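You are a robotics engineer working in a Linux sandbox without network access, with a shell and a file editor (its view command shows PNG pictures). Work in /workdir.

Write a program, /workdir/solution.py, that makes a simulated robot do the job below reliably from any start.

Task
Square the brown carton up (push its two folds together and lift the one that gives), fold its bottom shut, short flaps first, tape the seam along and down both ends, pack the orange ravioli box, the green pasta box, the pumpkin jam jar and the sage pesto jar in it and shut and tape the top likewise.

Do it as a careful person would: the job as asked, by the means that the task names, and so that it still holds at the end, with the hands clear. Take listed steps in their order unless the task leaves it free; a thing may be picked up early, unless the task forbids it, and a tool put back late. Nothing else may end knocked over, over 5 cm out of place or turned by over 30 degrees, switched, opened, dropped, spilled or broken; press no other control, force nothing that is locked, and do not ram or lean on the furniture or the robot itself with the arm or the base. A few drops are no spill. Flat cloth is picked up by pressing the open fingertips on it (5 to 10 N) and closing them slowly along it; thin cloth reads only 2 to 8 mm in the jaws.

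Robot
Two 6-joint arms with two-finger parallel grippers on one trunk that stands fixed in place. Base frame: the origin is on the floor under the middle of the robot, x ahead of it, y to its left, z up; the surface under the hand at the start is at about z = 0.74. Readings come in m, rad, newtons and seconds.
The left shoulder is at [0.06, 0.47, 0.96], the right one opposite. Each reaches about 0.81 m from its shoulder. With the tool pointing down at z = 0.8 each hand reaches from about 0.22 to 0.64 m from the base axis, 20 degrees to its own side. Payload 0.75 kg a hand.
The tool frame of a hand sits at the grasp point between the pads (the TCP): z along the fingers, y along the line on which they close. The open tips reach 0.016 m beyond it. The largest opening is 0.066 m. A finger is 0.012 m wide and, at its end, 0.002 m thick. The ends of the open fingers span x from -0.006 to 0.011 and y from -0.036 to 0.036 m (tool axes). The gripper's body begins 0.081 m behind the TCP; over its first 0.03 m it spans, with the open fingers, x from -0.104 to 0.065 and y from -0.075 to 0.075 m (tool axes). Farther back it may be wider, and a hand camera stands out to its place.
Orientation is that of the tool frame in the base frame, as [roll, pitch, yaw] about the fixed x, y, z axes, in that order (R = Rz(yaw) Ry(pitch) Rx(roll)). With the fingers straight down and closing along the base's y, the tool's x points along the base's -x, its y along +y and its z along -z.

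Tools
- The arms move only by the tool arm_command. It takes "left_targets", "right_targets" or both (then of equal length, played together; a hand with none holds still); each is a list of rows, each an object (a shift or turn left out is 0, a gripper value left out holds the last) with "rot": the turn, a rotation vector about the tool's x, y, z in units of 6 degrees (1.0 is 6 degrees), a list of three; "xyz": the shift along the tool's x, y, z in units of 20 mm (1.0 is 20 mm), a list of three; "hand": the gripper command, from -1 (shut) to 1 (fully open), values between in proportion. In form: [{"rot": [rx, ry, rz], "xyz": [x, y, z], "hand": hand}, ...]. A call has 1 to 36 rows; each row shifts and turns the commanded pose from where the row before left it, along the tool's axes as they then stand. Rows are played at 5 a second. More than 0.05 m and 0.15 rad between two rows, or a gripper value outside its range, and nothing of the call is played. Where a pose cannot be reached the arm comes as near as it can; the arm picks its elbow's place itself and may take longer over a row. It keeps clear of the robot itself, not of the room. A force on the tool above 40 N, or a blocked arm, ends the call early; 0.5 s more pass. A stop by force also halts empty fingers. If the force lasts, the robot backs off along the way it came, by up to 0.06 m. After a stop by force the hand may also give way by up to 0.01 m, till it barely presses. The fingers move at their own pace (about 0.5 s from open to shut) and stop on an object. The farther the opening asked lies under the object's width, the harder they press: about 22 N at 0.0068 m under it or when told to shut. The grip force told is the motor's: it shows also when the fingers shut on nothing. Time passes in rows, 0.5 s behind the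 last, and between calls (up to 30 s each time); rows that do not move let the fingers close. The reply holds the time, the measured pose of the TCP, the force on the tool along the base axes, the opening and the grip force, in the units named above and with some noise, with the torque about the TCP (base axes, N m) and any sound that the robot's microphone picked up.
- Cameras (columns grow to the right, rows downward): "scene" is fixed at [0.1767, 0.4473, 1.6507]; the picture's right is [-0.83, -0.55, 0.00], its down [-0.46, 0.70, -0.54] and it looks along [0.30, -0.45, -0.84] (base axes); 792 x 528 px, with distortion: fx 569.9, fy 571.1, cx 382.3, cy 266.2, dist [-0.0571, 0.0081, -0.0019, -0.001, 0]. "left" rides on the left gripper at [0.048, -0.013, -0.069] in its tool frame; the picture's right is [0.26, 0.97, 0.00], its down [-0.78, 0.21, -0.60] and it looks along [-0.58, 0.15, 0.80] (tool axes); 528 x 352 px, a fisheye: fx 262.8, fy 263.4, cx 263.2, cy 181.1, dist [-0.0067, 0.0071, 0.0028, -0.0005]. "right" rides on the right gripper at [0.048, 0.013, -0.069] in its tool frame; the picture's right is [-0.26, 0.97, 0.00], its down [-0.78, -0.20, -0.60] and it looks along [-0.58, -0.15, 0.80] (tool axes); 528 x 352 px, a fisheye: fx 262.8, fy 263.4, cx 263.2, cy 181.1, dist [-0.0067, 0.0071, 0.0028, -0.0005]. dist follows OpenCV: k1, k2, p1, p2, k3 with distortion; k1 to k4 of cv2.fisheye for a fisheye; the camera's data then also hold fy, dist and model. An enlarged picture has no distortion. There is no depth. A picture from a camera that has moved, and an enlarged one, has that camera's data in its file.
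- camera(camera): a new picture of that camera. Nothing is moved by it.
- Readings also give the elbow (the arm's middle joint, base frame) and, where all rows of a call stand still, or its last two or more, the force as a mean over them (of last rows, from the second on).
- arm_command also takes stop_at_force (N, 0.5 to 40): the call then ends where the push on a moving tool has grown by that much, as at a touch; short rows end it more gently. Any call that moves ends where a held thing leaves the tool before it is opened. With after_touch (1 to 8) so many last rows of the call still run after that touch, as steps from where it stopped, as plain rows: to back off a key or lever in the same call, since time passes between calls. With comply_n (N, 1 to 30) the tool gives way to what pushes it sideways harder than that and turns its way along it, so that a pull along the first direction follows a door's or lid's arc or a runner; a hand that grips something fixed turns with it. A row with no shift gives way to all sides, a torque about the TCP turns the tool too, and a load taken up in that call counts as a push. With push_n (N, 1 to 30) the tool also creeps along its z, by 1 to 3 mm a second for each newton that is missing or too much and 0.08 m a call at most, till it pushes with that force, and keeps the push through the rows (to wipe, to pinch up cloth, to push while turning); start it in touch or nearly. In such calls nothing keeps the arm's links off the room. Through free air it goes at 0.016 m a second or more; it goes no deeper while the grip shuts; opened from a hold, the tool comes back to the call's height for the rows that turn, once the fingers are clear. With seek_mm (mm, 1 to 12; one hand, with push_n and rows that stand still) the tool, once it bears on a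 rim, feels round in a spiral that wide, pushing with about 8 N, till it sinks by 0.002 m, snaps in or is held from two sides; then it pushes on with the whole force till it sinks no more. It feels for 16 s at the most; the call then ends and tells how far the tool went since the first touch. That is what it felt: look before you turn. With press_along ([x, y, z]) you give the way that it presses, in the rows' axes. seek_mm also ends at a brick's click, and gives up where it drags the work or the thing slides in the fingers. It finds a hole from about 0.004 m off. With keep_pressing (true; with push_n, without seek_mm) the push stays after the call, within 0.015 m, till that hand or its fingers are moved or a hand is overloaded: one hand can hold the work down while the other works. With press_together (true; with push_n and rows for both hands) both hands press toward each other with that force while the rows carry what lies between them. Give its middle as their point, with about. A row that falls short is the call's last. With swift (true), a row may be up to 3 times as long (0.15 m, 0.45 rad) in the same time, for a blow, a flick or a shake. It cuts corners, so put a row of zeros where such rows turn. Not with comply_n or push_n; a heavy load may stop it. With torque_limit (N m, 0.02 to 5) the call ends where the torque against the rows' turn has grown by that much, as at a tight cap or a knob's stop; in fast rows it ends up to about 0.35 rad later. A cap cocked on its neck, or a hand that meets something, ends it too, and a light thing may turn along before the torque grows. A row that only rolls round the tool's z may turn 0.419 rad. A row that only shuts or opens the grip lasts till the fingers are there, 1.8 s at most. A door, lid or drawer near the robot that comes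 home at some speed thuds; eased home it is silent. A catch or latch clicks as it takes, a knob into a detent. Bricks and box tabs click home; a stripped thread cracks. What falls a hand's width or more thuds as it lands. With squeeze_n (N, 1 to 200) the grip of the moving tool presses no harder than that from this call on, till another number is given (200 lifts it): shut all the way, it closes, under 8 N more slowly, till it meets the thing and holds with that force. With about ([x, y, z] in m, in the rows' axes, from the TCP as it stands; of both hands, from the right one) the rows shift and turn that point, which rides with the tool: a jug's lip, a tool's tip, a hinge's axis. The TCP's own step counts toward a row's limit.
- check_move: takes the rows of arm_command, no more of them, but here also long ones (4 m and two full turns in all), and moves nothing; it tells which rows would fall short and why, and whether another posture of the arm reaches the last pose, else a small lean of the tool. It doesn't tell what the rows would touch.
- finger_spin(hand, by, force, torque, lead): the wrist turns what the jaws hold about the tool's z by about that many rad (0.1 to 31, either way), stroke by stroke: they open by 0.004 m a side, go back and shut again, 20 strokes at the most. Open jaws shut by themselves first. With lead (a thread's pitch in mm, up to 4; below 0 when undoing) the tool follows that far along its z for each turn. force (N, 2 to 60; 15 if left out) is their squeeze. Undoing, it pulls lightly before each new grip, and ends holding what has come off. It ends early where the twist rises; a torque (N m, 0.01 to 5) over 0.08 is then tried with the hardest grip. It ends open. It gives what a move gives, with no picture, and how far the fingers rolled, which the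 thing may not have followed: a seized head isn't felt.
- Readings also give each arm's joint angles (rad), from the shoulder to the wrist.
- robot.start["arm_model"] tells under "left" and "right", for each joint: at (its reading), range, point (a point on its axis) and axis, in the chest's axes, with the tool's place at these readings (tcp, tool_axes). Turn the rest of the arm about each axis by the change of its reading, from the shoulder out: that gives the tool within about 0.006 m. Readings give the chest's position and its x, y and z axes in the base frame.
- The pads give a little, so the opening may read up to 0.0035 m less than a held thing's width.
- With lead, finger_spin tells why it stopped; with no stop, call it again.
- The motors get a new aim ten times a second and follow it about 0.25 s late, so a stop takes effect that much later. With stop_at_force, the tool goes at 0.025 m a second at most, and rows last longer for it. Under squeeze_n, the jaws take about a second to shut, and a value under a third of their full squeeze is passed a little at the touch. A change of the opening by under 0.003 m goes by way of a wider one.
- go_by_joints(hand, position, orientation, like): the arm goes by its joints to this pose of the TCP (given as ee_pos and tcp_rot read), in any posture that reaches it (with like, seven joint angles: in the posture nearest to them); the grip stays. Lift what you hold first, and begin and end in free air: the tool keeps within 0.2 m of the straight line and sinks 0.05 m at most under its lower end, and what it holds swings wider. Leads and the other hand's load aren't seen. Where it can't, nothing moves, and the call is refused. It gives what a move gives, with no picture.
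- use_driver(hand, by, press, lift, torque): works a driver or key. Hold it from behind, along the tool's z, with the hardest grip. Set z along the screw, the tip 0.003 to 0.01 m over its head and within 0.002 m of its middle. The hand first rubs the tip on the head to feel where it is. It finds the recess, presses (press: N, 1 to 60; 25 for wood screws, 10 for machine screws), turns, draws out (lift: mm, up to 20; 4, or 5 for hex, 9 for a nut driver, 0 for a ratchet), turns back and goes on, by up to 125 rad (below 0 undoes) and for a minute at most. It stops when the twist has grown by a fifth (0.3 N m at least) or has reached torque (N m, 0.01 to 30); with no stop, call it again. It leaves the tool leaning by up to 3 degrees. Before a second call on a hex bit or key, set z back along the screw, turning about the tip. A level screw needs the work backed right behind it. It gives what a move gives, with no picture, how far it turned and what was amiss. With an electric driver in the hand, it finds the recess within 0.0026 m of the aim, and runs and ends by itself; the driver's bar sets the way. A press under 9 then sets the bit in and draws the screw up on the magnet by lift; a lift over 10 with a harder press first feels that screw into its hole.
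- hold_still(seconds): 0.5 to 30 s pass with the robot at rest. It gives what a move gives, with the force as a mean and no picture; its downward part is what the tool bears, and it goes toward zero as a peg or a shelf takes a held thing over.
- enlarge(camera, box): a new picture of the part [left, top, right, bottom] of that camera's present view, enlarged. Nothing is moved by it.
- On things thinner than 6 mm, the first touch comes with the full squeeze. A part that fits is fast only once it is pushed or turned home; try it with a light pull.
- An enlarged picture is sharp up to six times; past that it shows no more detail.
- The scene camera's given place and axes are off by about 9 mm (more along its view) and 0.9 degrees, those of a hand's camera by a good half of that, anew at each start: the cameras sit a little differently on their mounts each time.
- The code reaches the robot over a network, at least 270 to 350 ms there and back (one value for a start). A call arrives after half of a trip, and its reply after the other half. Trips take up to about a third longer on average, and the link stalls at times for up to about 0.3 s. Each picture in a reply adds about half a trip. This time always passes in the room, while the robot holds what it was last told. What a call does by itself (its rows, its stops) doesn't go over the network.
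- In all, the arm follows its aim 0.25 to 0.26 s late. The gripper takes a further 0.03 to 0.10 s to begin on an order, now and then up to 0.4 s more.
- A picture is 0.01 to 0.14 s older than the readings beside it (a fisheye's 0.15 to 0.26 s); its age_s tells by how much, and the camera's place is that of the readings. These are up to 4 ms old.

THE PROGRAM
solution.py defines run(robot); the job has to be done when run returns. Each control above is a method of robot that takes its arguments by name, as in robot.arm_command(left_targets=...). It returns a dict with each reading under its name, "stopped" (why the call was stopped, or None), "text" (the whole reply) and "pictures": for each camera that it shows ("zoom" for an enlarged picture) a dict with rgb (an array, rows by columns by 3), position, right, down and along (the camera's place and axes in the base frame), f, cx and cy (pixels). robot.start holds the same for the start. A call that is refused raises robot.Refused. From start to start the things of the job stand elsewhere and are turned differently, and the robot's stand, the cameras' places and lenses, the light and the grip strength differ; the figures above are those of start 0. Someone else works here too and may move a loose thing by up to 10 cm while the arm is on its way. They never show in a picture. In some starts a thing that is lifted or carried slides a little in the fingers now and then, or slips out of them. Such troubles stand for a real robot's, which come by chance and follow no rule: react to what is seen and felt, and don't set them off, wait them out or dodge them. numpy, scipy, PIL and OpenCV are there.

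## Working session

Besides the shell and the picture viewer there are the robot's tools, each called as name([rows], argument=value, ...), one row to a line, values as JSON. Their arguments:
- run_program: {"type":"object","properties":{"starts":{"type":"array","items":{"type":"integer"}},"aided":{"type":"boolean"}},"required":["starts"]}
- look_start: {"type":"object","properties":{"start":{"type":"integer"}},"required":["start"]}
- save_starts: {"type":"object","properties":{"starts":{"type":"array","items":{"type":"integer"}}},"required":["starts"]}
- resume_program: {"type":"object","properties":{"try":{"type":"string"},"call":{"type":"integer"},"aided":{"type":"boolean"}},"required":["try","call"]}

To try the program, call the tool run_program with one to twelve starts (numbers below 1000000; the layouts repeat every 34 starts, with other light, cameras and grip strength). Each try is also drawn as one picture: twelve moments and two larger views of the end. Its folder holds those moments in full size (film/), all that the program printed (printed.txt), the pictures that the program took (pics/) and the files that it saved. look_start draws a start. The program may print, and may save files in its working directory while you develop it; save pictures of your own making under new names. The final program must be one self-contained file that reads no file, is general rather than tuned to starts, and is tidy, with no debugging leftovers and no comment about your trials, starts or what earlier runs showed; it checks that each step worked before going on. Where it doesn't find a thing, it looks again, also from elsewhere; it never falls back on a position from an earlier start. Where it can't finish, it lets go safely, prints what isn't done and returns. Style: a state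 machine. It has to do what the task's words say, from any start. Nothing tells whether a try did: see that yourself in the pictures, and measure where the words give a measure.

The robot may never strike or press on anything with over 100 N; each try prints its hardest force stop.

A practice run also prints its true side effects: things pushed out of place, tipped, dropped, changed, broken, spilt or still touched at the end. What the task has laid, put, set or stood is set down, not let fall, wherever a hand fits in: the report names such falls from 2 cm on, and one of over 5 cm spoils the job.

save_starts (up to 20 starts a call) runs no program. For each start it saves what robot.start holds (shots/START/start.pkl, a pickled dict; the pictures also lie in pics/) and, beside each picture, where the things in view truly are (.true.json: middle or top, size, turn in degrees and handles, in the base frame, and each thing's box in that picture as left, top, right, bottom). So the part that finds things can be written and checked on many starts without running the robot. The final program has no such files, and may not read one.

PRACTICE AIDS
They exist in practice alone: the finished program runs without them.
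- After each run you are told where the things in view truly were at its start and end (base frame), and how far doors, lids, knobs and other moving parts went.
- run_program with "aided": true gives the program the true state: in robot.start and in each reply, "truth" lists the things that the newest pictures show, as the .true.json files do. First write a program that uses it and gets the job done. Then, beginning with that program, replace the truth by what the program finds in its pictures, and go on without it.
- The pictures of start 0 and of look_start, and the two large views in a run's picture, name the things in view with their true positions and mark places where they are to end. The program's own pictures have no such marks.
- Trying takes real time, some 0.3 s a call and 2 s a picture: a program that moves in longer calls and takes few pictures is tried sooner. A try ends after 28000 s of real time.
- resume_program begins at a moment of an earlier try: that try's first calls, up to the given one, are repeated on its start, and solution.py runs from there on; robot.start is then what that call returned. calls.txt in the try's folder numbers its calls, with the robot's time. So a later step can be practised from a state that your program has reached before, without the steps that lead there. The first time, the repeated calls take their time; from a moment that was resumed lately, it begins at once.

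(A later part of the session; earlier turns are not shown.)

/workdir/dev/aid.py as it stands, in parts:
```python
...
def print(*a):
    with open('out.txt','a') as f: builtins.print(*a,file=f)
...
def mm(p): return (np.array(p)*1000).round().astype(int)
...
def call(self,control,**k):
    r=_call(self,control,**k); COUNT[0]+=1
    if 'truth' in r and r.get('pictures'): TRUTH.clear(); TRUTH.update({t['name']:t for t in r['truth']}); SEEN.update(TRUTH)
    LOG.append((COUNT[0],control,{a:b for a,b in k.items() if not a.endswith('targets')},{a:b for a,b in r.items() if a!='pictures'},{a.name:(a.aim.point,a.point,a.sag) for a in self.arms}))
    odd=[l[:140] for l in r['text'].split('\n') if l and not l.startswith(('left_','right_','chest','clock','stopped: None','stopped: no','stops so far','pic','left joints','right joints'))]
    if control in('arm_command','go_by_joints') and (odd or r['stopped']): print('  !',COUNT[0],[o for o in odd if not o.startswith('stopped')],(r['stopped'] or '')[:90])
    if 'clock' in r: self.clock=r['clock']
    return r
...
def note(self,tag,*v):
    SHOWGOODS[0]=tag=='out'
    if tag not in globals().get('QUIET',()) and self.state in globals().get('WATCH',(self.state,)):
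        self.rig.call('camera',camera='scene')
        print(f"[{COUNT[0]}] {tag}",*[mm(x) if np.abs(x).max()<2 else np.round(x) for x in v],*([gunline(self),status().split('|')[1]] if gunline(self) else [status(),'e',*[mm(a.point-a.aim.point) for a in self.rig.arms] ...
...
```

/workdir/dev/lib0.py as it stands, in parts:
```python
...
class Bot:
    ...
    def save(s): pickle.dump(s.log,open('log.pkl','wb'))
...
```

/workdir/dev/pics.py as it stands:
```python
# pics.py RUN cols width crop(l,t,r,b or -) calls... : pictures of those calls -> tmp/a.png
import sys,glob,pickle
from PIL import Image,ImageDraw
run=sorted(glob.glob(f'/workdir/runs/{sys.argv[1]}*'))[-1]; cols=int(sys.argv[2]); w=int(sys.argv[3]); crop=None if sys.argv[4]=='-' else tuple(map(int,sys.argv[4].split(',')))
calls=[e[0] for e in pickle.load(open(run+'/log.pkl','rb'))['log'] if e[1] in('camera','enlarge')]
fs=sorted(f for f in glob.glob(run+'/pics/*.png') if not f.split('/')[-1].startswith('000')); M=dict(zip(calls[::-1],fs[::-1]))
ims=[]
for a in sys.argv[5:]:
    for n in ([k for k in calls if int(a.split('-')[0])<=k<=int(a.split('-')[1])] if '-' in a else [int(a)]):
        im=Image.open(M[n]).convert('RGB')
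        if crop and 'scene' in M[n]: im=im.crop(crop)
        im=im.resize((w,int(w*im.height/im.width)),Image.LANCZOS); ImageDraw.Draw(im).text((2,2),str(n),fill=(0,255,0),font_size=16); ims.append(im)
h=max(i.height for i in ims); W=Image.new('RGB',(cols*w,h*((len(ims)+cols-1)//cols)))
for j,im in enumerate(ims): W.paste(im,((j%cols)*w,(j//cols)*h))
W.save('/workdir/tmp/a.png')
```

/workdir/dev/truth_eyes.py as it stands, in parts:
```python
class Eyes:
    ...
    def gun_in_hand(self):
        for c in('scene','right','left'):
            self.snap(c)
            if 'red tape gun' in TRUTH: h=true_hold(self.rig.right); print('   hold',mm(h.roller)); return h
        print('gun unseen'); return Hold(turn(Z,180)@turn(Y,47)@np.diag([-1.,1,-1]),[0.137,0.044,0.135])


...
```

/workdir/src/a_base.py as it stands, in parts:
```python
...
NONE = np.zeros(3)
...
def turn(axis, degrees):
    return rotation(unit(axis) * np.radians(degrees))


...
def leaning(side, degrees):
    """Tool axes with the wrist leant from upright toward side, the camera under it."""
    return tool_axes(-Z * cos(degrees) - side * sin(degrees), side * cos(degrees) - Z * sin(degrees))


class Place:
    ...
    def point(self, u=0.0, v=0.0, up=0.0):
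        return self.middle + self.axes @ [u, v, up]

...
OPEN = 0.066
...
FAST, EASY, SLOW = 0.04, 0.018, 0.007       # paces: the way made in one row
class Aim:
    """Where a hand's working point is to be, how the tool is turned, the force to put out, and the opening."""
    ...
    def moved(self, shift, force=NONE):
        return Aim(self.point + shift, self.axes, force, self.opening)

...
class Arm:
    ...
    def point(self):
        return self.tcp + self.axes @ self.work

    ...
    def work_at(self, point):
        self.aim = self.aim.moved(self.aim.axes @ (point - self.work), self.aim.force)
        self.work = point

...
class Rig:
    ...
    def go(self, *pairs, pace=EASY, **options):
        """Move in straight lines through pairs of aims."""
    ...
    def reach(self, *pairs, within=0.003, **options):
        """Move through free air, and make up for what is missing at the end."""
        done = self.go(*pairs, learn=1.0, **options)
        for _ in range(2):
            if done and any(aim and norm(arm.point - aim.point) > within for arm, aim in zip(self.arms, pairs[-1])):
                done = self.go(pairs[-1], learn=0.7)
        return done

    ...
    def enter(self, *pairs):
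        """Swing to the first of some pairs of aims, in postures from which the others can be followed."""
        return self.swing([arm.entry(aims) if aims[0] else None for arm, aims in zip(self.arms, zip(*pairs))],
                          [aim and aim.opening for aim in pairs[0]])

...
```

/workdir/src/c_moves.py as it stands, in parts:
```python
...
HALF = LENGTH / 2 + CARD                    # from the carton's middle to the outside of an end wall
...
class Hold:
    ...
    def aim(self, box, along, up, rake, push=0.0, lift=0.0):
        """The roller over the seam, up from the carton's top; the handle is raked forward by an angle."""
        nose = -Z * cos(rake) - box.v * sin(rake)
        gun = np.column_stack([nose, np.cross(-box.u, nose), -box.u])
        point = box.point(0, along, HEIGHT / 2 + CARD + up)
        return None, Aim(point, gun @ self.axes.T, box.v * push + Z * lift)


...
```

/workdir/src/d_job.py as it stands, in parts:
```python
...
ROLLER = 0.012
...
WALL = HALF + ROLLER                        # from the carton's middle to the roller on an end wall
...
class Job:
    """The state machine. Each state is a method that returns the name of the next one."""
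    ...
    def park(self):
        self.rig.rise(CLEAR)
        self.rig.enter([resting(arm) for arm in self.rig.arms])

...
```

```bash
cd /workdir; cat runs/051*/out.txt | cut -c1-140 | sed 's/ \+/ /g; s/tw .* slip/slip/; s/F\[[^]]*\] \[.*//'; python3 dev/gunpose.py 051 | cut -c1-90 | sed 's/ \+/ /g'
```

```text
 hold [131 30 148]
 hold [136 32 144]
 dry [ 2 -1 8] [ 2. -0. -11.]
 dry [-1 -2 1] [-0. 0. -9.]
 dry [ 0 1 -1] [ 2. -0. -11.]
 dry [0 1 1] [ 1. -1. -12.]
 dry [ 1 -1 1] [ 2. 0. -10.]
 dry [-1 -2 -2] [-0. -1. -9.]
[546] [-126, -40, -20] f3 dF[-0. -3. -0.] 4 roller [ 0 -126 -41] rake -19 slip [-3 -4 3] 
[548] [-126, -32, -20] f3 dF[ 3. -5. -0.] 8 roller [ 0 -125 -36] rake -18 slip [ 0 -9 2] 
[550] [-126, -24, -20] f3 dF[-1. -4. -0.] 11 roller [ 1 -126 -28] rake -16 slip [ 1 -12 3] 
[552] [-126, -16, -20] f3 dF[-0. -3. 2.] 12 roller [ 3 -125 -21] rake -16 slip [ -1 -13 4] 
[554] [-126, -8, -20] f3 dF[-1. -5. 0.] 14 roller [ 0 -124 -13] rake -16 slip [ 0 -13 3] 
[556] [-126, 0, -20] f3 dF[ 2. -4. -0.] 15 roller [ 1 -127 -8] rake -14 slip [ 1 -18 3] 
 dry [ 0 -2 6] [-0. -1. -0.]
 dry [0 0 2] [ 0. -1. -0.]
 dry [-4 -1 -4] [-7. -2. -5.]
 dry [ 0 0 -2] [-3. -0. -6.]
 dry [ 0 -1 -1] [-8. -1. -7.]
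 dry [ 3 0 -1] [-9. -3. -8.]
 dry [ 1 0 -3] [-10. -3. -8.]
 ! 573 ['heard: rip'] 
[574] [-105, 12, 20] f1 dF[-0. -1. 2.] 7 roller [ -3 -121 4] rake 22 slip [ 4 -5 3] 
 ! 575 ['heard: rip'] 
[576] [-93, 12, 20] f1 dF[-0. -4. 2.] 20 roller [ -5 -126 -8] rake 26 slip [ 6 -15 5] 
[578] [-81, 12, 20] f2 dF[ 8. -4. 6.] 20 roller [ -2 -125 -15] rake 30 slip [ 6 -25 6] 
[580] [-69, 12, 20] f2 dF[ 8. -9. 3.] 20 roller [ -3 -124 -14] rake 31 slip [ 6 -27 6] 
[582] [-57, 12, 20] f3 dF[ 1. -8. 1.] 20 roller [ -4 -125 -5] rake 35 slip [ 7 -41 4] 
[584] [-45, 12, 20] f3 dF[ 5. -7. 1.] 20 roller [ -8 -124 -1] rake 37 slip [ 9 -49 2] 
[586] [-33, 12, 20] f4 dF[ 5. -7. 5.] 20 roller [ -7 -115 6] rake 38 slip [ 13 -55 -1] 
[594] [-105, 12, 20] f6 dF[-1. -1. 0.] 20 roller [ -28 -126 -13] rake 23 slip [19 -9 -3] 
[596] [-93, 12, 20] f6 dF[ 0. -3. 4.] 20 roller [ -20 -129 -32] rake 26 slip [ 17 -17 2] 
[598] [-81, 12, 20] f6 dF[-2. -4. 0.] 20 roller [ -18 -127 -27] rake 29 slip [ 20 -27 -1] 
[600] [-69, 12, 20] f6 dF[-2. -8. -0.] 20 roller [ -17 -128 -21] rake 31 slip [ 22 -31 -3] 
[602] [-57, 12, 20] f6 dF[14. -9. 4.] 20 roller [ -12 -127 -16] rake 34 slip [ 22 -36 -2] 
[604] [-45, 12, 20] f6 dF[22. -7. 4.] 20 roller [ -19 -125 -8] rake 36 slip [ 23 -46 -3] 
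[606] [-33, 12, 20] f6 dF[ 7. -5. 4.] 20 roller [ -22 -122 0] rake 39 slip [ 24 -60 -7] 
== tape_start done [608] 1169s btf=90 ftf=90 ltf=90 rtf=90 | [ 386 -126 792] 48 t90
== hold_beside done [612] 1178s btf=90 ftf=90 ltf=90 rtf=90 | [ 386 -126 792] 48 t90
 dry [ 0 0 -1] [-8. -2. -5.]
 ! 616 ['heard: snap'] 
 dry [ 1 1 -1] [-9. -3. -5.]
 dry [-1 2 0] [-9. -4. -5.]
 dry [1 0 0] [-9. -6. -3.]
 dry [-1 0 0] [-8. -6. -4.]
 dry [0 0 1] [-9. -8. -5.]
 dry [1 1 1] [-8. -7. -4.]
 dry [-1 -2 0] [-8. -9. -5.]
 dry [2 1 1] [-10. -10. -4.]
[629] [-28, 12, 22] f2 dF[9. 1. 8.] 1 roller [-82 -33 16] rake 22 slip [ 56 -2 -56] 
 ! 630 ['heard: rip'] 
[631] [-12, 12, 26] f2 dF[-0. -1. 0.] 5 roller [-94 -12 17] rake 26 slip [ 60 -3 -67] 
[633] [5, 12, 30] f3 dF[-2. -1. 1.] 11 roller [-97 4 15] rake 31 slip [ 63 -6 -74] 
[635] [22, 12, 35] f3 dF[-1. -1. -1.] 17 roller [-104 26 11] rake 35 slip [ 64 -5 -80] 
[637] [38, 12, 39] f4 dF[-1. -2. 3.] 19 roller [-102 39 11] rake 41 slip [ 66 -8 -83] 
[639] [55, 12, 43] f4 dF[-1. 0. 1.] 20 roller [-109 67 1] rake 44 slip [ 66 -7 -87] 
[641] [71, 12, 48] f5 dF[-3. -0. 1.] 20 roller [-111 85 -3] rake 47 slip [ 67 -7 -87] 
[643] [88, 12, 52] f5 dF[-0. 0. 1.] 20 roller [-112 109 -5] rake 51 slip [ 68 -6 -92] 
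[645] [104, 12, 56] f5 dF[1. 0. 1.] 20 roller [-101 126 -17] rake 53 slip [ 65 -3 -80] 
== tape_end done [648] 1221s btf=46 ftf=90 ltf=90 rtf=90 | [ 386 -123 792] 48 t90
 dry [3 2 6] [ 1. 1. -1.]
 dry [2 1 0] [ 1. 3. -1.]
 dry [-1 0 -1] [-4. -4. -1.]
 dry [0 0 1] [ 1. 3. -2.]
 dry [ 0 -1 -1] [-3. -2. -1.]
 dry [-1 -2 -1] [-7. -9. 0.]
[662] [126, -6, 70] f2 dF[1. 1. 0.] 4 roller [-86 129 -8] rake 67 slip [ 59 6 -62] 
[664] [126, -14, 70] f2 dF[-1. 2. -0.] 7 roller [-90 128 -16] rake 67 slip [ 59 6 -64] 
[666] [126, -22, 70] f2 dF[ 4. 7. -0.] 13 roller [-95 126 -25] rake 67 slip [ 62 8 -71] 
[668] [126, -30, 70] f2 dF[ 0. 2. -1.] 19 roller [-101 125 -34] rake 67 slip [ 64 9 -79] 
[670] [126, -38, 70] f2 dF[ 4. 7. -1.] 20 roller [-105 122 -42] rake 67 slip [ 64 10 -83] 
[672] [126, -46, 70] f2 dF[-0. 5. -1.] 20 roller [-106 121 -47] rake 67 slip [ 65 8 -85] 
[678] [126, -6, 70] f5 dF[0. 1. 1.] 11 roller [-93 130 -6] rake 66 slip [ 61 10 -70] 
[680] [126, -14, 70] f5 dF[ 9. 12. -9.] 20 roller [-106 120 -20] rake 68 slip [ 63 13 -77] 
[682] [126, -22, 70] f5 dF[13. 17. -7.] 20 roller [-111 117 -26] rake 69 slip [ 66 11 -90] 
[684] [126, -30, 70] f5 dF[-12. -12. 1.] 20 roller [-110 120 -29] rake 68 slip [ 67 11 -92] 
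[686] [126, -38, 70] f5 dF[-4. -4. 0.] 20 roller [-110 120 -35] rake 68 slip [ 67 10 -92] 
[688] [126, -46, 70] f5 dF[-3. -1. -1.] 20 roller [-109 121 -43] rake 67 slip [ 66 12 -92] 
== far done [689] 1266s btf=46 ftf=90 ltf=90 rtf=90 | [ 386 -123 792] 48 t90
[691] cut roller [-12 171 105] rake 18 slip [15 5 5] 
== cut done [691] 1269s btf=46 ftf=90 ltf=90 rtf=90 | [ 386 -123 792] 48 t90
--- 051
532 roller [ -14 -178 24] rake -15 +u end: fwd 0.9 up -2.1 [89.9, 90.3] 0
546 roller [ -7 -126 -43] rake -18 +u end: fwd 2.4 up 4.0 [89.9, 90.3] 0
548 roller [ -3 -125 -38] rake -18 +u end: fwd -0.5 up 2.9 [89.9, 90.3] 0
550 roller [ -2 -126 -30] rake -16 +u end: fwd -0.4 up 3.0 [89.9, 90.3] 0
552 roller [ -2 -124 -23] rake -16 +u end: fwd 0.6 up 3.2 [89.9, 90.3] 1
554 roller [ -3 -124 -16] rake -15 +u end: fwd 0.2 up 3.0 [89.9, 90.3] 0
556 roller [ -2 -127 -11] rake -14 +u end: fwd -0.4 up 3.1 [89.9, 90.3] 0
574 rip roller [ -6 -122 2] rake 22 +u end: fwd -0.7 up 0.9 [89.9, 90.3] 0
576 rip roller [ -8 -127 -9] rake 26 +u end: fwd -0.3 up -0.0 [89.9, 90.3] 0
578 roller [ -6 -127 -17] rake 30 +u end: fwd -0.2 up -0.1 [89.9, 90.3] 0
580 roller [ -8 -125 -15] rake 31 +u end: fwd 1.2 up -1.0 [89.9, 90.3] 0
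582 roller [ -20 -127 -6] rake 35 +u end: fwd 7.0 up -8.0 [89.9, 90.3] 0
584 roller [ -31 -127 0] rake 38 +u end: fwd 9.6 up -13.0 [89.9, 90.3] 0
586 roller [ -33 -118 8] rake 39 +u end: fwd 10.3 up -15.0 [89.9, 90.3] 0
594 roller [ -35 -126 -14] rake 23 +u end: fwd 0.1 up -4.9 [89.9, 90.3] 0
596 roller [ -26 -129 -33] rake 26 +u end: fwd -0.8 up -4.1 [89.9, 90.3] 1
598 roller [ -23 -127 -28] rake 29 +u end: fwd -1.6 up -4.9 [89.9, 90.3] 0
600 roller [ -22 -128 -22] rake 31 +u end: fwd -0.4 up -5.8 [89.9, 90.3] 2
602 roller [ -23 -128 -17] rake 34 +u end: fwd 2.5 up -8.0 [89.9, 90.3] 0
604 roller [ -36 -127 -8] rake 36 +u end: fwd 5.8 up -12.0 [89.9, 90.3] 0
606 roller [ -48 -124 4] rake 40 +u end: fwd 8.8 up -18.1 [89.9, 90.3] 1
629 snap roller [-90 -32 16] rake 21 +u end: fwd -4.5 up -20.1 [90.3, 71.9] 1
641 rip roller [-112 85 -3] rake 45 +u end: fwd -21.7 up -19.9 [90.3] 1
643 roller [-112 109 -5] rake 49 +u end: fwd -24.5 up -18.9 [90.3] 1
645 roller [-102 126 -18] rake 51 +u end: fwd -23.1 up -16.0 [90.3] 0
662 roller [-89 130 -8] rake 66 +u end: fwd -22.0 up -9.9 [90.3] 2
664 roller [-94 130 -16] rake 66 +u end: fwd -23.4 up -10.0 [90.3] 0
666 roller [-98 128 -25] rake 66 +u end: fwd -25.7 up -10.0 [90.3] 0
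668 roller [-101 126 -34] rake 65 +u end: fwd -28.3 up -9.0 [90.3] 0
670 roller [-105 124 -42] rake 65 +u end: fwd -29.5 up -9.0 [90.3] 0
672 roller [-106 123 -47] rake 65 +u end: fwd -30.3 up -9.0 [90.3] 0
678 roller [-94 132 -6] rake 65 +u end: fwd -26.2 up -9.0 [90.3] 0
680 roller [-107 122 -19] rake 66 +u end: fwd -29.4 up -9.0 [90.3] 0
682 roller [-111 118 -26] rake 66 +u end: fwd -32.6 up -9.0 [90.3] 0
684 roller [-109 121 -30] rake 65 +u end: fwd -33.6 up -8.1 [90.3] 1
686 roller [-109 121 -36] rake 65 +u end: fwd -33.6 up -8.1 [90.3] 1
688 roller [-108 122 -44] rake 65 +u end: fwd -33.5 up -8.1 [90.3] 1
691 roller [-18 170 103] rake 18 +u end: fwd 5.7 up -4.0 [90.3] 0
```

```bash
cd /workdir && python3 dev/pics.py 051 4 400 300,230,560,440 556 574 576 586 606 629 631 645 662 691 608 646
```

```text
Traceback (most recent call last):
  File "/workdir/dev/pics.py", line 10, in <module>
    im=Image.open(M[n]).convert('RGB')
                  ~^^^
KeyError: 646
```

View /workdir/tmp/a.png

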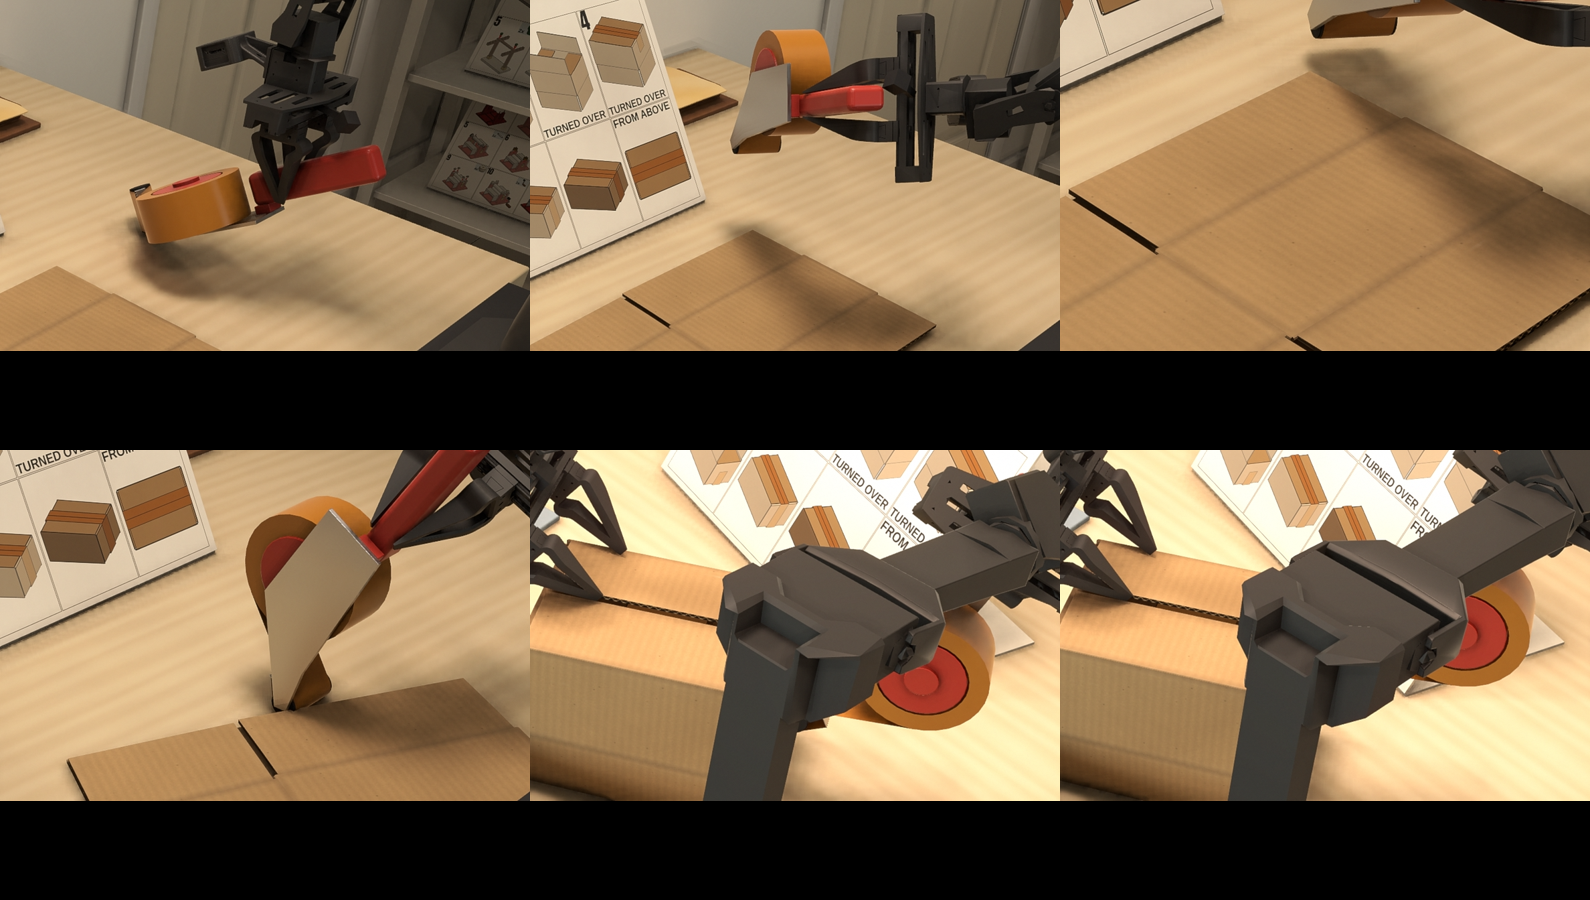

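```bash
cd /workdir && sed -i 's/    for n in (\[k for k in calls if int(a.split(.-.)\[0\])<=k<=int(a.split(.-.)\[1\])\] if .-. in a else \[int(a)\]):/    for n in ([k for k in calls if int(a.split("-")[0])<=k<=int(a.split("-")[1])] if "-" in a else [min(calls,key=lambda k:abs(k-int(a)))]):/' dev/pics.py && python3 dev/pics.py 051 4 400 300,230,560,440 556 574 576 586 606 629 631 645 662 691 608 647
```

```text
(no output)
```

View /workdir/tmp/a.png

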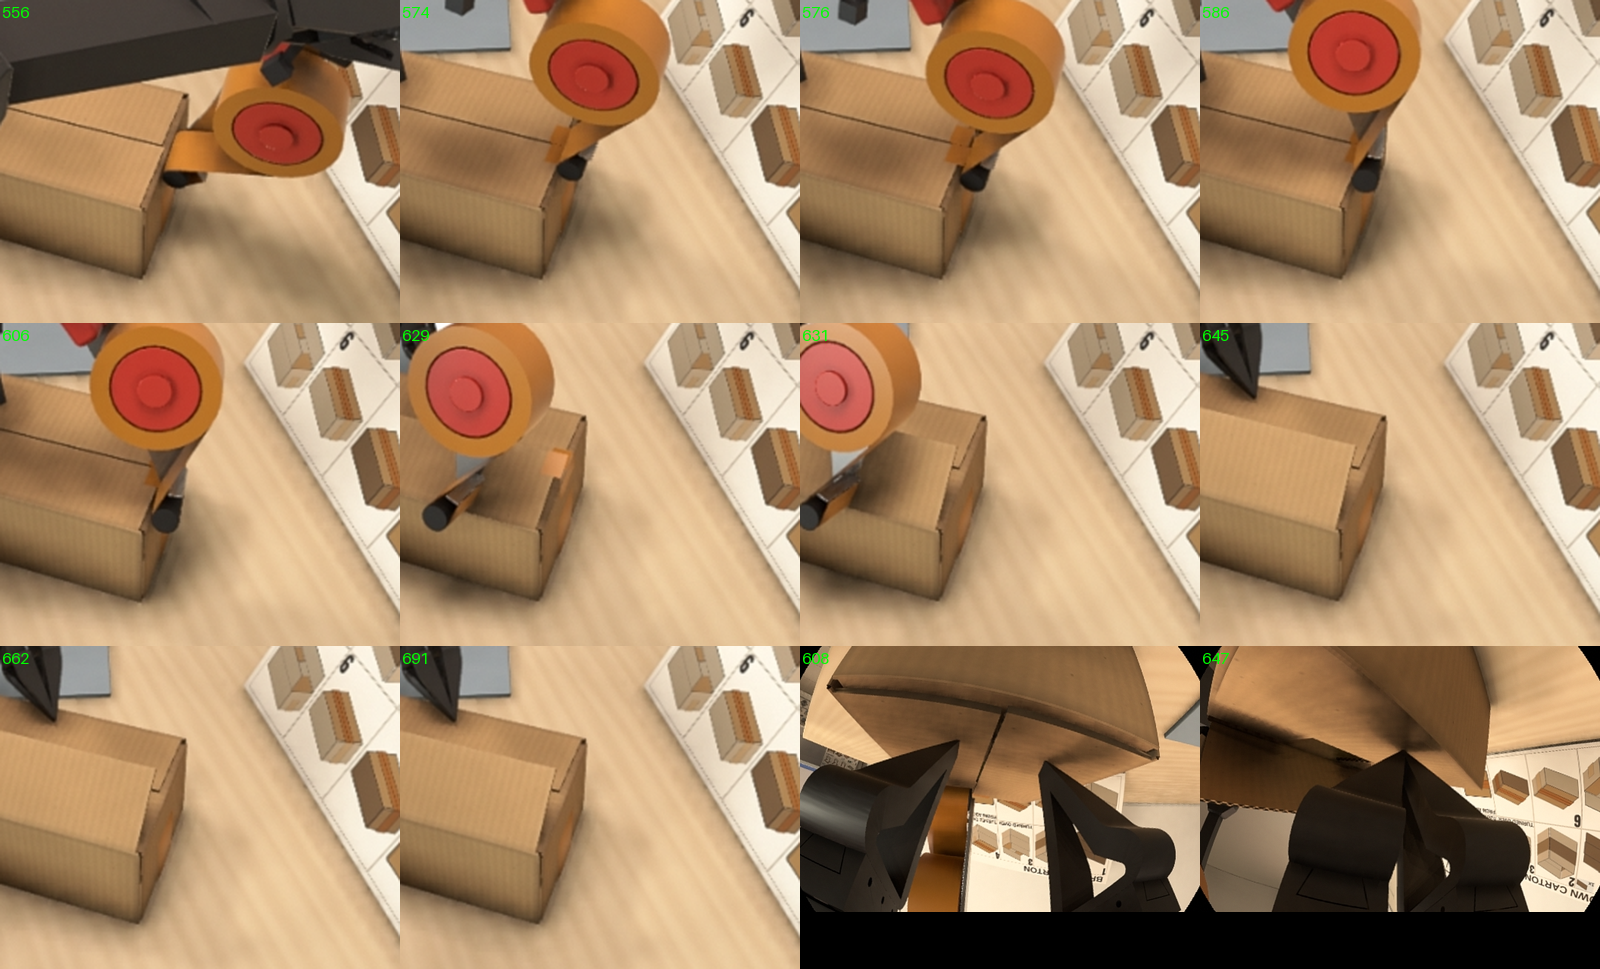

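```bash
cd /workdir; python3 dev/pics.py 044 4 400 230,130,490,340 198 200 203 217; cp tmp/a.png tmp/b.png; python3 dev/pics.py 043 4 400 230,130,490,340 164 170 184 206; python3 -c "
from PIL import Image
a=Image.open('tmp/a.png');b=Image.open('tmp/b.png');W=Image.new('RGB',(1600,a.height+b.height));W.paste(a,(0,0));W.paste(b,(0,a.height));W.save('tmp/a.png')"
```

```text
(no output)
```

View /workdir/tmp/a.png

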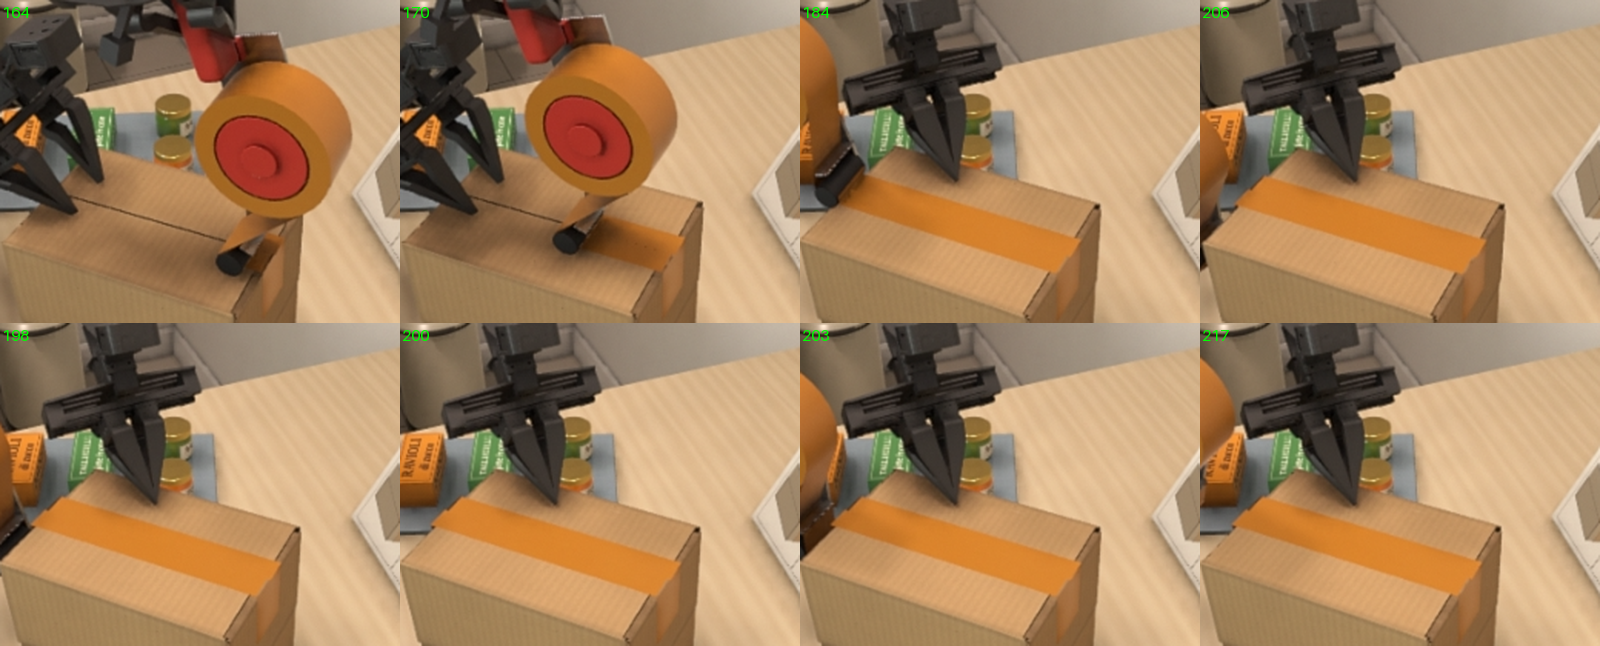

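```bash
cd /workdir && cat > dev/x3.py <<'E'

def dab(self, station, normal, aside=0.0, most=12):
    rig, right = self.rig, self.right
    a=self.hold.aim(self.box,*station)[1]
    a=Aim(a.point+self.box.u*aside,turn(self.box.v,-2)@a.axes)
    rig.reach((None,a.moved(normal*0.016)))
    rig.go((None,a.moved(normal*0.002)),pace=SLOW,learn=0.7)
    rig.sounds=''
    for f in np.arange(1.5,most+0.1,1.5):
        rig.go((None,a.moved(NONE,-normal*f)),pace=SLOW)
        print('     f',f,mm((right.point-a.point)@self.box.axes),np.round(right.force@self.box.axes))
        if 'rip' in rig.sounds: break
    self.note(str([round(x*1000) if abs(x)<1 else round(x) for x in station])+f' f{f}')
    rig.go((None,a.moved(NONE)),(None,a.moved(normal*0.016)),pace=SLOW)
def tape_start(self):
    rig, box = self.rig, self.box
    hold = self.hold = self.eyes.gun_in_hand()
    self.right.work_at(hold.roller)
    rig.enter(hold.aim(box, -WALL - 0.06, 0.02, -15))
    hold = self.hold = self.eyes.gun_in_hand()
    self.right.work_at(hold.roller)
    self.dab((-WALL,-0.034,-20),-box.v,0.005)
    rig.go(hold.aim(box,-WALL-0.012,0.03,0),hold.aim(box,-0.1,0.03,15))
    rig.call('camera',camera='left')
    for v in (-0.096,-0.06,-0.024): self.dab((v,ROLLER,18),Z)
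    rig.call('camera',camera='left')
    return "hold_beside"
def tape_end(self):
    for v,r in ((0.022,28),(0.06,38),(0.094,48)): self.dab((v,ROLLER,r),Z)
    self.rig.go(self.hold.aim(self.box,WALL+0.018,0.03,66))
    return "far"
def far(self):
    self.dab((WALL,-0.012,70),self.box.v,0.008)
    return "cut"
def cut(self):
    self.rig.go(*[self.hold.aim(self.box,*s) for s in ((WALL + 0.03, -0.02, 58), (WALL + 0.07, 0.03, 45, 2), (WALL + 0.07, 0.08, 30), (WALL + 0.05, 0.12, 20))])
    self.note('cut')
    return 'return_gun'
_rg=Job.return_gun
def return_gun(self):
    _rg(self); rig=self.rig; self.park(); b=self.box
    a=Aim(b.point(0,HALF+0.05,0.1),leaning(b.v,35),opening=OPEN); rig.enter((a,None)); rig.call('camera',camera='left')
    a=Aim(b.point(0,-HALF-0.05,0.1),leaning(-b.v,35),opening=OPEN); self.park(); rig.enter((None,a)); rig.call('camera',camera='right')
Job.dab=dab; Job.tape_start=tape_start; Job.tape_end=tape_end; Job.far=far; Job.cut=cut; Job.return_gun=return_gun
E
./mk -t -r 050 tape_start -w tape_start,tape_end,far,cut dev/x3.py && timeout 100 python3 dev/fake.py -r | tail -20
```

```text
resume runs/050_start30 call 529
FAKE -r done 203 s 121 calls == return_gun done [654] 203s  btf=90 ftf=90 ltf=90 rtf=90 |
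```

resume_program(try="050_start30", call=529, aided=true)

```text
start 30: the program ran to its end; ended at 1248 s after 108 calls; force stops 0; side effects: none; picture: runs/052_start30/film.png
truly, at the start (base frame, m): brown carton middle [0.455, -0.104, 0.742], turned -124.0 degrees; orange ravioli box middle [0.312, 0.244, 0.768], turned 70.0 degrees; brown carton inside top [0.418, -0.079, 0.818], turned -124.0 degrees; green pasta box middle [0.402, 0.211, 0.768], turned 70.0 degrees; pumpkin jam jar middle [0.484, 0.131, 0.772], turned 70.0 degrees; sage pesto jar middle [0.517, 0.221, 0.772], turned 70.0 degrees; gift board middle [0.411, 0.208, 0.744], turned 70.0 degrees; brown carton back bottom flap middle [0.298, -0.18, 0.751], turned to 0.0 degrees (shut 90.0, open 0.0); brown carton front bottom flap middle [0.381, -0.055, 0.742], turned to 0.0 degrees (shut 90.0, open 0.0); brown carton left bottom flap middle [0.404, -0.028, 0.748], turned to 0.0 degrees (shut 90.0, open 0.0); brown carton right bottom flap middle [0.282, -0.211, 0.744], turned to -0.0 degrees (shut 90.0, open 0.0); brown carton back wall middle [0.372, -0.229, 0.751], turned to 178.0 degrees (shut 90.0, open 0.0); brown carton left wall middle [0.474, -0.075, 0.748], turned to 2.0 degrees (shut 90.0, open 0.0); brown carton right wall middle [0.352, -0.258, 0.744], turned to 2.0 degrees (shut 90.0, open 0.0); brown carton back top flap middle [0.446, -0.278, 0.751], turned to 0.0 degrees (shut 90.0, open 0.0); brown carton front top flap middle [0.529, -0.153, 0.742], turned to 0.0 degrees (shut 90.0, open 0.0)
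truly, at the end (base frame, m): brown carton middle [0.439, -0.067, 0.792], turned -41.0 degrees; brown carton right top flap middle [0.445, -0.175, 0.839], turned to 90.0 degrees (shut 90.0, open 0.0); brown carton right wall middle [0.474, -0.2, 0.792], turned to 88.7 degrees (shut 90.0, open 0.0); brown carton back top flap middle [0.365, -0.156, 0.843], turned to 90.0 degrees (shut 90.0, open 0.0); brown carton front top flap middle [0.414, -0.096, 0.843], turned to 90.3 degrees (shut 90.0, open 0.0); brown carton back wall middle [0.34, -0.185, 0.792], turned to 91.3 degrees (shut 90.0, open 0.0); brown carton left top flap middle [0.335, -0.077, 0.839], turned to 90.0 degrees (shut 90.0, open 0.0); carton leaflet middle [0.75, -0.205, 0.873], turned -96.0 degrees; brown carton left wall middle [0.306, -0.052, 0.792], turned to 88.7 degrees (shut 90.0, open 0.0); red tape gun middle [0.438, -0.523, 0.769], turned 0.0 degrees; gift board middle [0.411, 0.208, 0.744], turned 70.0 degrees
truly, parts that move: brown carton back bottom flap turns from 90 (shut) to 0 (open) degrees: 0 at the start, 0 to 0 on the way, 0 at the end; brown carton front bottom flap turns from 90 (shut) to 0 (open) degrees: 0 at the start, 0 to 0 on the way, 0 at the end; brown carton left bottom flap turns from 90 (shut) to 0 (open) degrees: 0 at the start, 0 to 0 on the way, 0 at the end; brown carton right bottom flap turns from 90 (shut) to 0 (open) degrees: -0 at the start, -0 to -0 on the way, -0 at the end; brown carton back wall turns from 90 (shut) to 0 (open) degrees: 178 at the start, 91.3 to 178 on the way, 91.3 at the end; brown carton left wall turns from 90 (shut) to 0 (open) degrees: 2 at the start, 2 to 88.7 on the way, 88.7 at the end; brown carton right wall turns from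 90 (shut) to 0 (open) degrees: 2 at the start, 2 to 88.7 on the way, 88.7 at the end; brown carton back top flap turns from 90 (shut) to 0 (open) degrees: 0 at the start, 0 to 90.4 on the way, 90 at the end
```

```bash
cd /workdir; cat runs/052*/out.txt | cut -c1-140 | sed 's/ \+/ /g; s/tw .* slip/slip/; s/F\[[^]]*\] \[.*//'; python3 dev/gunpose.py 052 | cut -c1-90 | sed 's/ \+/ /g'; python3 dev/pics.py 052 4 400 230,200,560,440 543 552 562 568 580 590 598 606 608 630 634 640
```

```text
 hold [131 30 148]
 hold [136 32 144]
 f 1.5 [-1 0 0] [ 9. -11. -4.]
 f 3.0 [-2 2 1] [ 10. -11. -5.]
 ! 539 ['heard: rip'] 
 f 4.5 [-5 7 2] [ 10. -12. -5.]
[540] [-126, -34, -20] f4.5 roller [ 3 -125 -35] rake -18 slip [-1 -7 3] 
 ! 547 ['heard: rip'] 
 f 1.5 [1 0 1] [3. 1. 8.]
 f 3.0 [2 0 1] [1. 1. 7.]
 f 4.5 [1 0 1] [1. 1. 7.]
 f 6.0 [ 0 -1 0] [ 3. 0. 11.]
 f 7.5 [-1 -2 0] [ 8. 0. 16.]
 f 9.0 [-1 -1 0] [ 6. 1. 16.]
 f 10.5 [-3 -1 0] [ 4. 2. 17.]
 f 12.0 [-5 -2 0] [ 4. -0. 19.]
[556] [-96, 12, 18] f12.0 roller [ -6 -107 12] rake 21 slip [ 4 -7 2] 
 f 1.5 [1 0 0] [ 1. -1. 1.]
 ! 563 ['heard: rip'] 
 f 3.0 [ 1 -1 0] [2. 2. 5.]
[564] [-60, 12, 18] f3.0 roller [ -1 -68 12] rake 19 slip [ 4 -6 1] 
 f 1.5 [1 0 0] [1. 0. 2.]
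 ! 569 ['heard: rip'] 
 f 3.0 [ 1 -1 0] [-0. 0. 3.]
[570] [-24, 12, 18] f3.0 roller [ -1 -33 13] rake 20 slip [ 4 -7 2] 
== tape_start done [572] 1133s btf=90 ftf=90 ltf=90 rtf=90 | [ 387 -126 792] 48 t90
== hold_beside done [577] 1144s btf=90 ftf=90 ltf=90 rtf=90 | [ 387 -126 792] 48 t90
 ! 582 ['heard: rip'] 
 f 1.5 [-2 -4 -2] [-4. -3. 0.]
[583] [22, 12, 28] f1.5 roller [-4 5 12] rake 30 slip [ 4 -7 2] 
 f 1.5 [-1 1 -1] [1. 2. 0.]
 f 3.0 [ 0 2 -3] [0. 1. 2.]
 f 4.5 [ 0 2 -3] [1. 3. 3.]
 ! 591 ['heard: rip'] 
 f 6.0 [ 2 3 -4] [1. 4. 5.]
[592] [60, 12, 38] f6.0 roller [-3 49 12] rake 39 slip [ 5 -8 1] 
 f 1.5 [ 1 1 -3] [ 1. 3. -1.]
 f 3.0 [ 2 0 -5] [-3. -1. 0.]
 f 4.5 [ 2 0 -5] [-4. -3. 1.]
 ! 599 ['heard: rip'] 
 f 6.0 [ 2 0 -5] [-3. -1. 3.]
[600] [94, 12, 48] f6.0 roller [-3 80 12] rake 50 slip [ 5 -8 2] 
== tape_end done [602] 1175s btf=90 ftf=90 ltf=90 rtf=90 | [ 385 -122 792] 47 t90
 ! 603 ['heard: rip'] 
 ! 605 ['heard: rip'] 
 f 1.5 [-1 3 -4] [ 11. 20. -10.]
 f 3.0 [-2 1 -3] [ 0. 8. -8.]
 f 4.5 [-2 0 -2] [ 4. 12. -8.]
 f 6.0 [-4 -5 1] [ 9. 18. -8.]
 f 7.5 [-6 -6 2] [10. 23. -8.]
 f 9.0 [ -8 -10 4] [ 3. 11. -8.]
 f 10.5 [ -9 -16 6] [ 1. 10. -8.]
 f 12.0 [-11 -17 7] [ 8. 17. -7.]
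[614] [126, -12, 70] f12.0 roller [-33 137 -42] rake 58 slip [ 19 44 -29] 
== far done [615] 1192s btf=90 ftf=90 ltf=90 rtf=90 | [ 390 -126 792] 49 t90
 ! 616 ['heard: snap'] 
[617] cut roller [-15 191 114] rake 14 slip [ 9 23 -6] 
== cut done [617] 1195s btf=90 ftf=90 ltf=90 rtf=90 | [ 390 -126 792] 49 t90
== return_gun done [637] 1248s btf=90 ftf=90 ltf=90 rtf=90 | [ 390 -126 792] 49 t90
--- 052
532 roller [ -14 -178 24] rake -15 +u end: fwd 0.9 up -2.1 [89.9, 90.3] 0
540 rip roller [ -1 -125 -37] rake -18 +u end: fwd -0.1 up 2.1 [89.9, 90.3] 0
556 rip roller [ -11 -108 10] rake 21 +u end: fwd 0.5 up 0.0 [90.3, 90.4] 0
564 rip roller [ -4 -69 11] rake 19 +u end: fwd -1.1 up 0.9 [90.2, 90.4] 0
570 rip roller [ -3 -34 11] rake 20 +u end: fwd -0.3 up 1.0 [90.2, 90.4] 0
583 rip roller [-5 4 10] rake 30 +u end: fwd 0.2 up 0.9 [90.2, 90.3] 1
592 rip roller [-2 48 11] rake 39 +u end: fwd 0.3 up 1.0 [90.2, 90.2] 0
600 rip roller [-2 78 10] rake 50 +u end: fwd -0.2 up 1.0 [90.3, 90.2] 0
614 rip rip roller [-12 130 -41] rake 58 +u end: fwd -18.2 up 12.0 [90.3, 90.1] 0
617 snap roller [ -5 189 112] rake 14 +u end: fwd -7.4 up -0.4 [90.3, 90.0] 2
```

View /workdir/tmp/a.png

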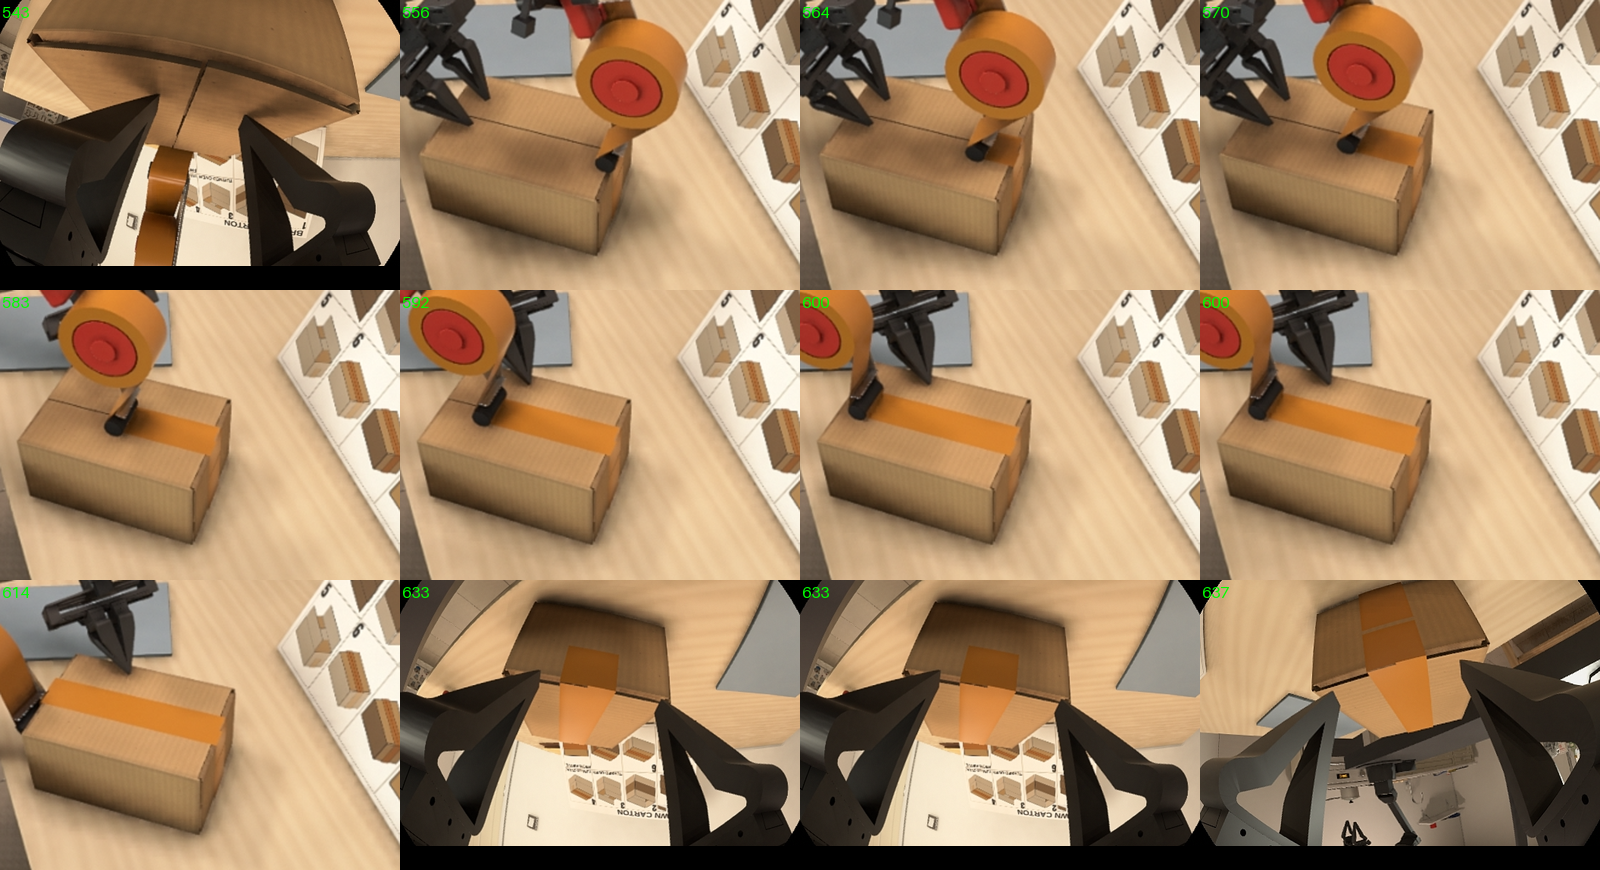

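```bash
cd /workdir; cat runs/052*/pics/$(ls runs/052*/pics | grep right.json | tail -1); grep -n "def project" -A22 dev/lib0.py; grep -n "def rays" -A22 dev/lib0.py
```

```text
{"position": [0.5617, -0.2916, 0.9282], "right": [-0.7937, -0.5814, 0.1789], "down": [-0.0632, 0.3714, 0.9263], "along": [-0.6051, 0.7238, -0.3315], "f": 262.8, "cx": 263.2, "cy": 181.1, "fy": 263.4, "dist": [-0.0067, 0.0071, 0.0028, -0.0005], "model": "fisheye", "age_s": 0.172}82:def project(c,P):
83-    P=np.atleast_2d(A(P,float))-A(c['position']); x=P@A(c['right']); y=P@A(c['down']); z=P@A(c['along'])
84-    fy=c.get('fy',c['f']); m=c.get('model')
85-    if m=='fisheye':
86-        r=np.hypot(x,y)+1e-12; t=np.arctan2(r,z); k=c['dist']; t2=t*t
87-        d=t*(1+t2*(k[0]+t2*(k[1]+t2*(k[2]+t2*k[3]))))/r; x,y=x*d,y*d
88-    else:
89-        x,y=x/z,y/z
90-        if m=='radial':
91-            k1,k2,p1,p2,k3=c['dist']; r2=x*x+y*y; d=1+r2*(k1+r2*(k2+r2*k3))
92-            x,y=x*d+2*p1*x*y+p2*(r2+2*x*x),y*d+p1*(r2+2*y*y)+2*p2*x*y
93-    return np.c_[c['f']*x+c['cx'],fy*y+c['cy']]
94-def rays(c,uv):
95-    uv=np.atleast_2d(A(uv,float)); K=A([[c['f'],0,c['cx']],[0,c.get('fy',c['f']),c['cy']],[0,0,1]]); m=c.get('model')
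96-    if m=='fisheye': n=cv2.fisheye.undistortPoints(uv[:,None],K,A(c['dist'],float))[:,0]
97-    else: n=cv2.undistortPoints(uv[:,None],K,A(c['dist'],float) if m=='radial' else None)[:,0]
98-    d=n[:,:1]*A(c['right'])+n[:,1:]*A(c['down'])+A(c['along']); return d/np.linalg.norm(d,axis=1)[:,None]
99-def on_plane(c,uv,z):
100-    d=rays(c,uv); o=A(c['position']); return o+d*((z-o[2])/d[:,2])[:,None]
101-def run(robot):
102-    global SCENE
103-    b=Bot(robot)
104-    b.truth={t['name']:t for t in robot.start.get('truth',[])}
94:def rays(c,uv):
95-    uv=np.atleast_2d(A(uv,float)); K=A([[c['f'],0,c['cx']],[0,c.get('fy',c['f']),c['cy']],[0,0,1]]); m=c.get('model')
96-    if m=='fisheye': n=cv2.fisheye.undistortPoints(uv[:,None],K,A(c['dist'],float))[:,0]
97-    else: n=cv2.undistortPoints(uv[:,None],K,A(c['dist'],float) if m=='radial' else None)[:,0]
98-    d=n[:,:1]*A(c['right'])+n[:,1:]*A(c['down'])+A(c['along']); return d/np.linalg.norm(d,axis=1)[:,None]
99-def on_plane(c,uv,z):
100-    d=rays(c,uv); o=A(c['position']); return o+d*((z-o[2])/d[:,2])[:,None]
101-def run(robot):
102-    global SCENE
103-    b=Bot(robot)
104-    b.truth={t['name']:t for t in robot.start.get('truth',[])}
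105-    SCENE=robot.start['pictures'].get('scene') or b.pic('scene')
106-    try: main(b)
107-    finally: b.save()
108-SH={'left':A([0.06,0.47,0.96]),'right':A([0.06,-0.47,0.96])}
109-def reach(h,p,R): return np.linalg.norm(A(p)-0.1997*R[:,2]-SH[h])
110-def servo(b,h,p,R=None,it=2,g=None,**k):
111-    p=A(p,float); b.go(h,p,R,g=g,**k)
112-    for i in range(it):
113-        e=p-b.pose(h)[0]
114-        if np.linalg.norm(e)<0.002: break
115-        b.rel(h,e,n=2)
116-def walls(b,tag='',c='scene'):
```

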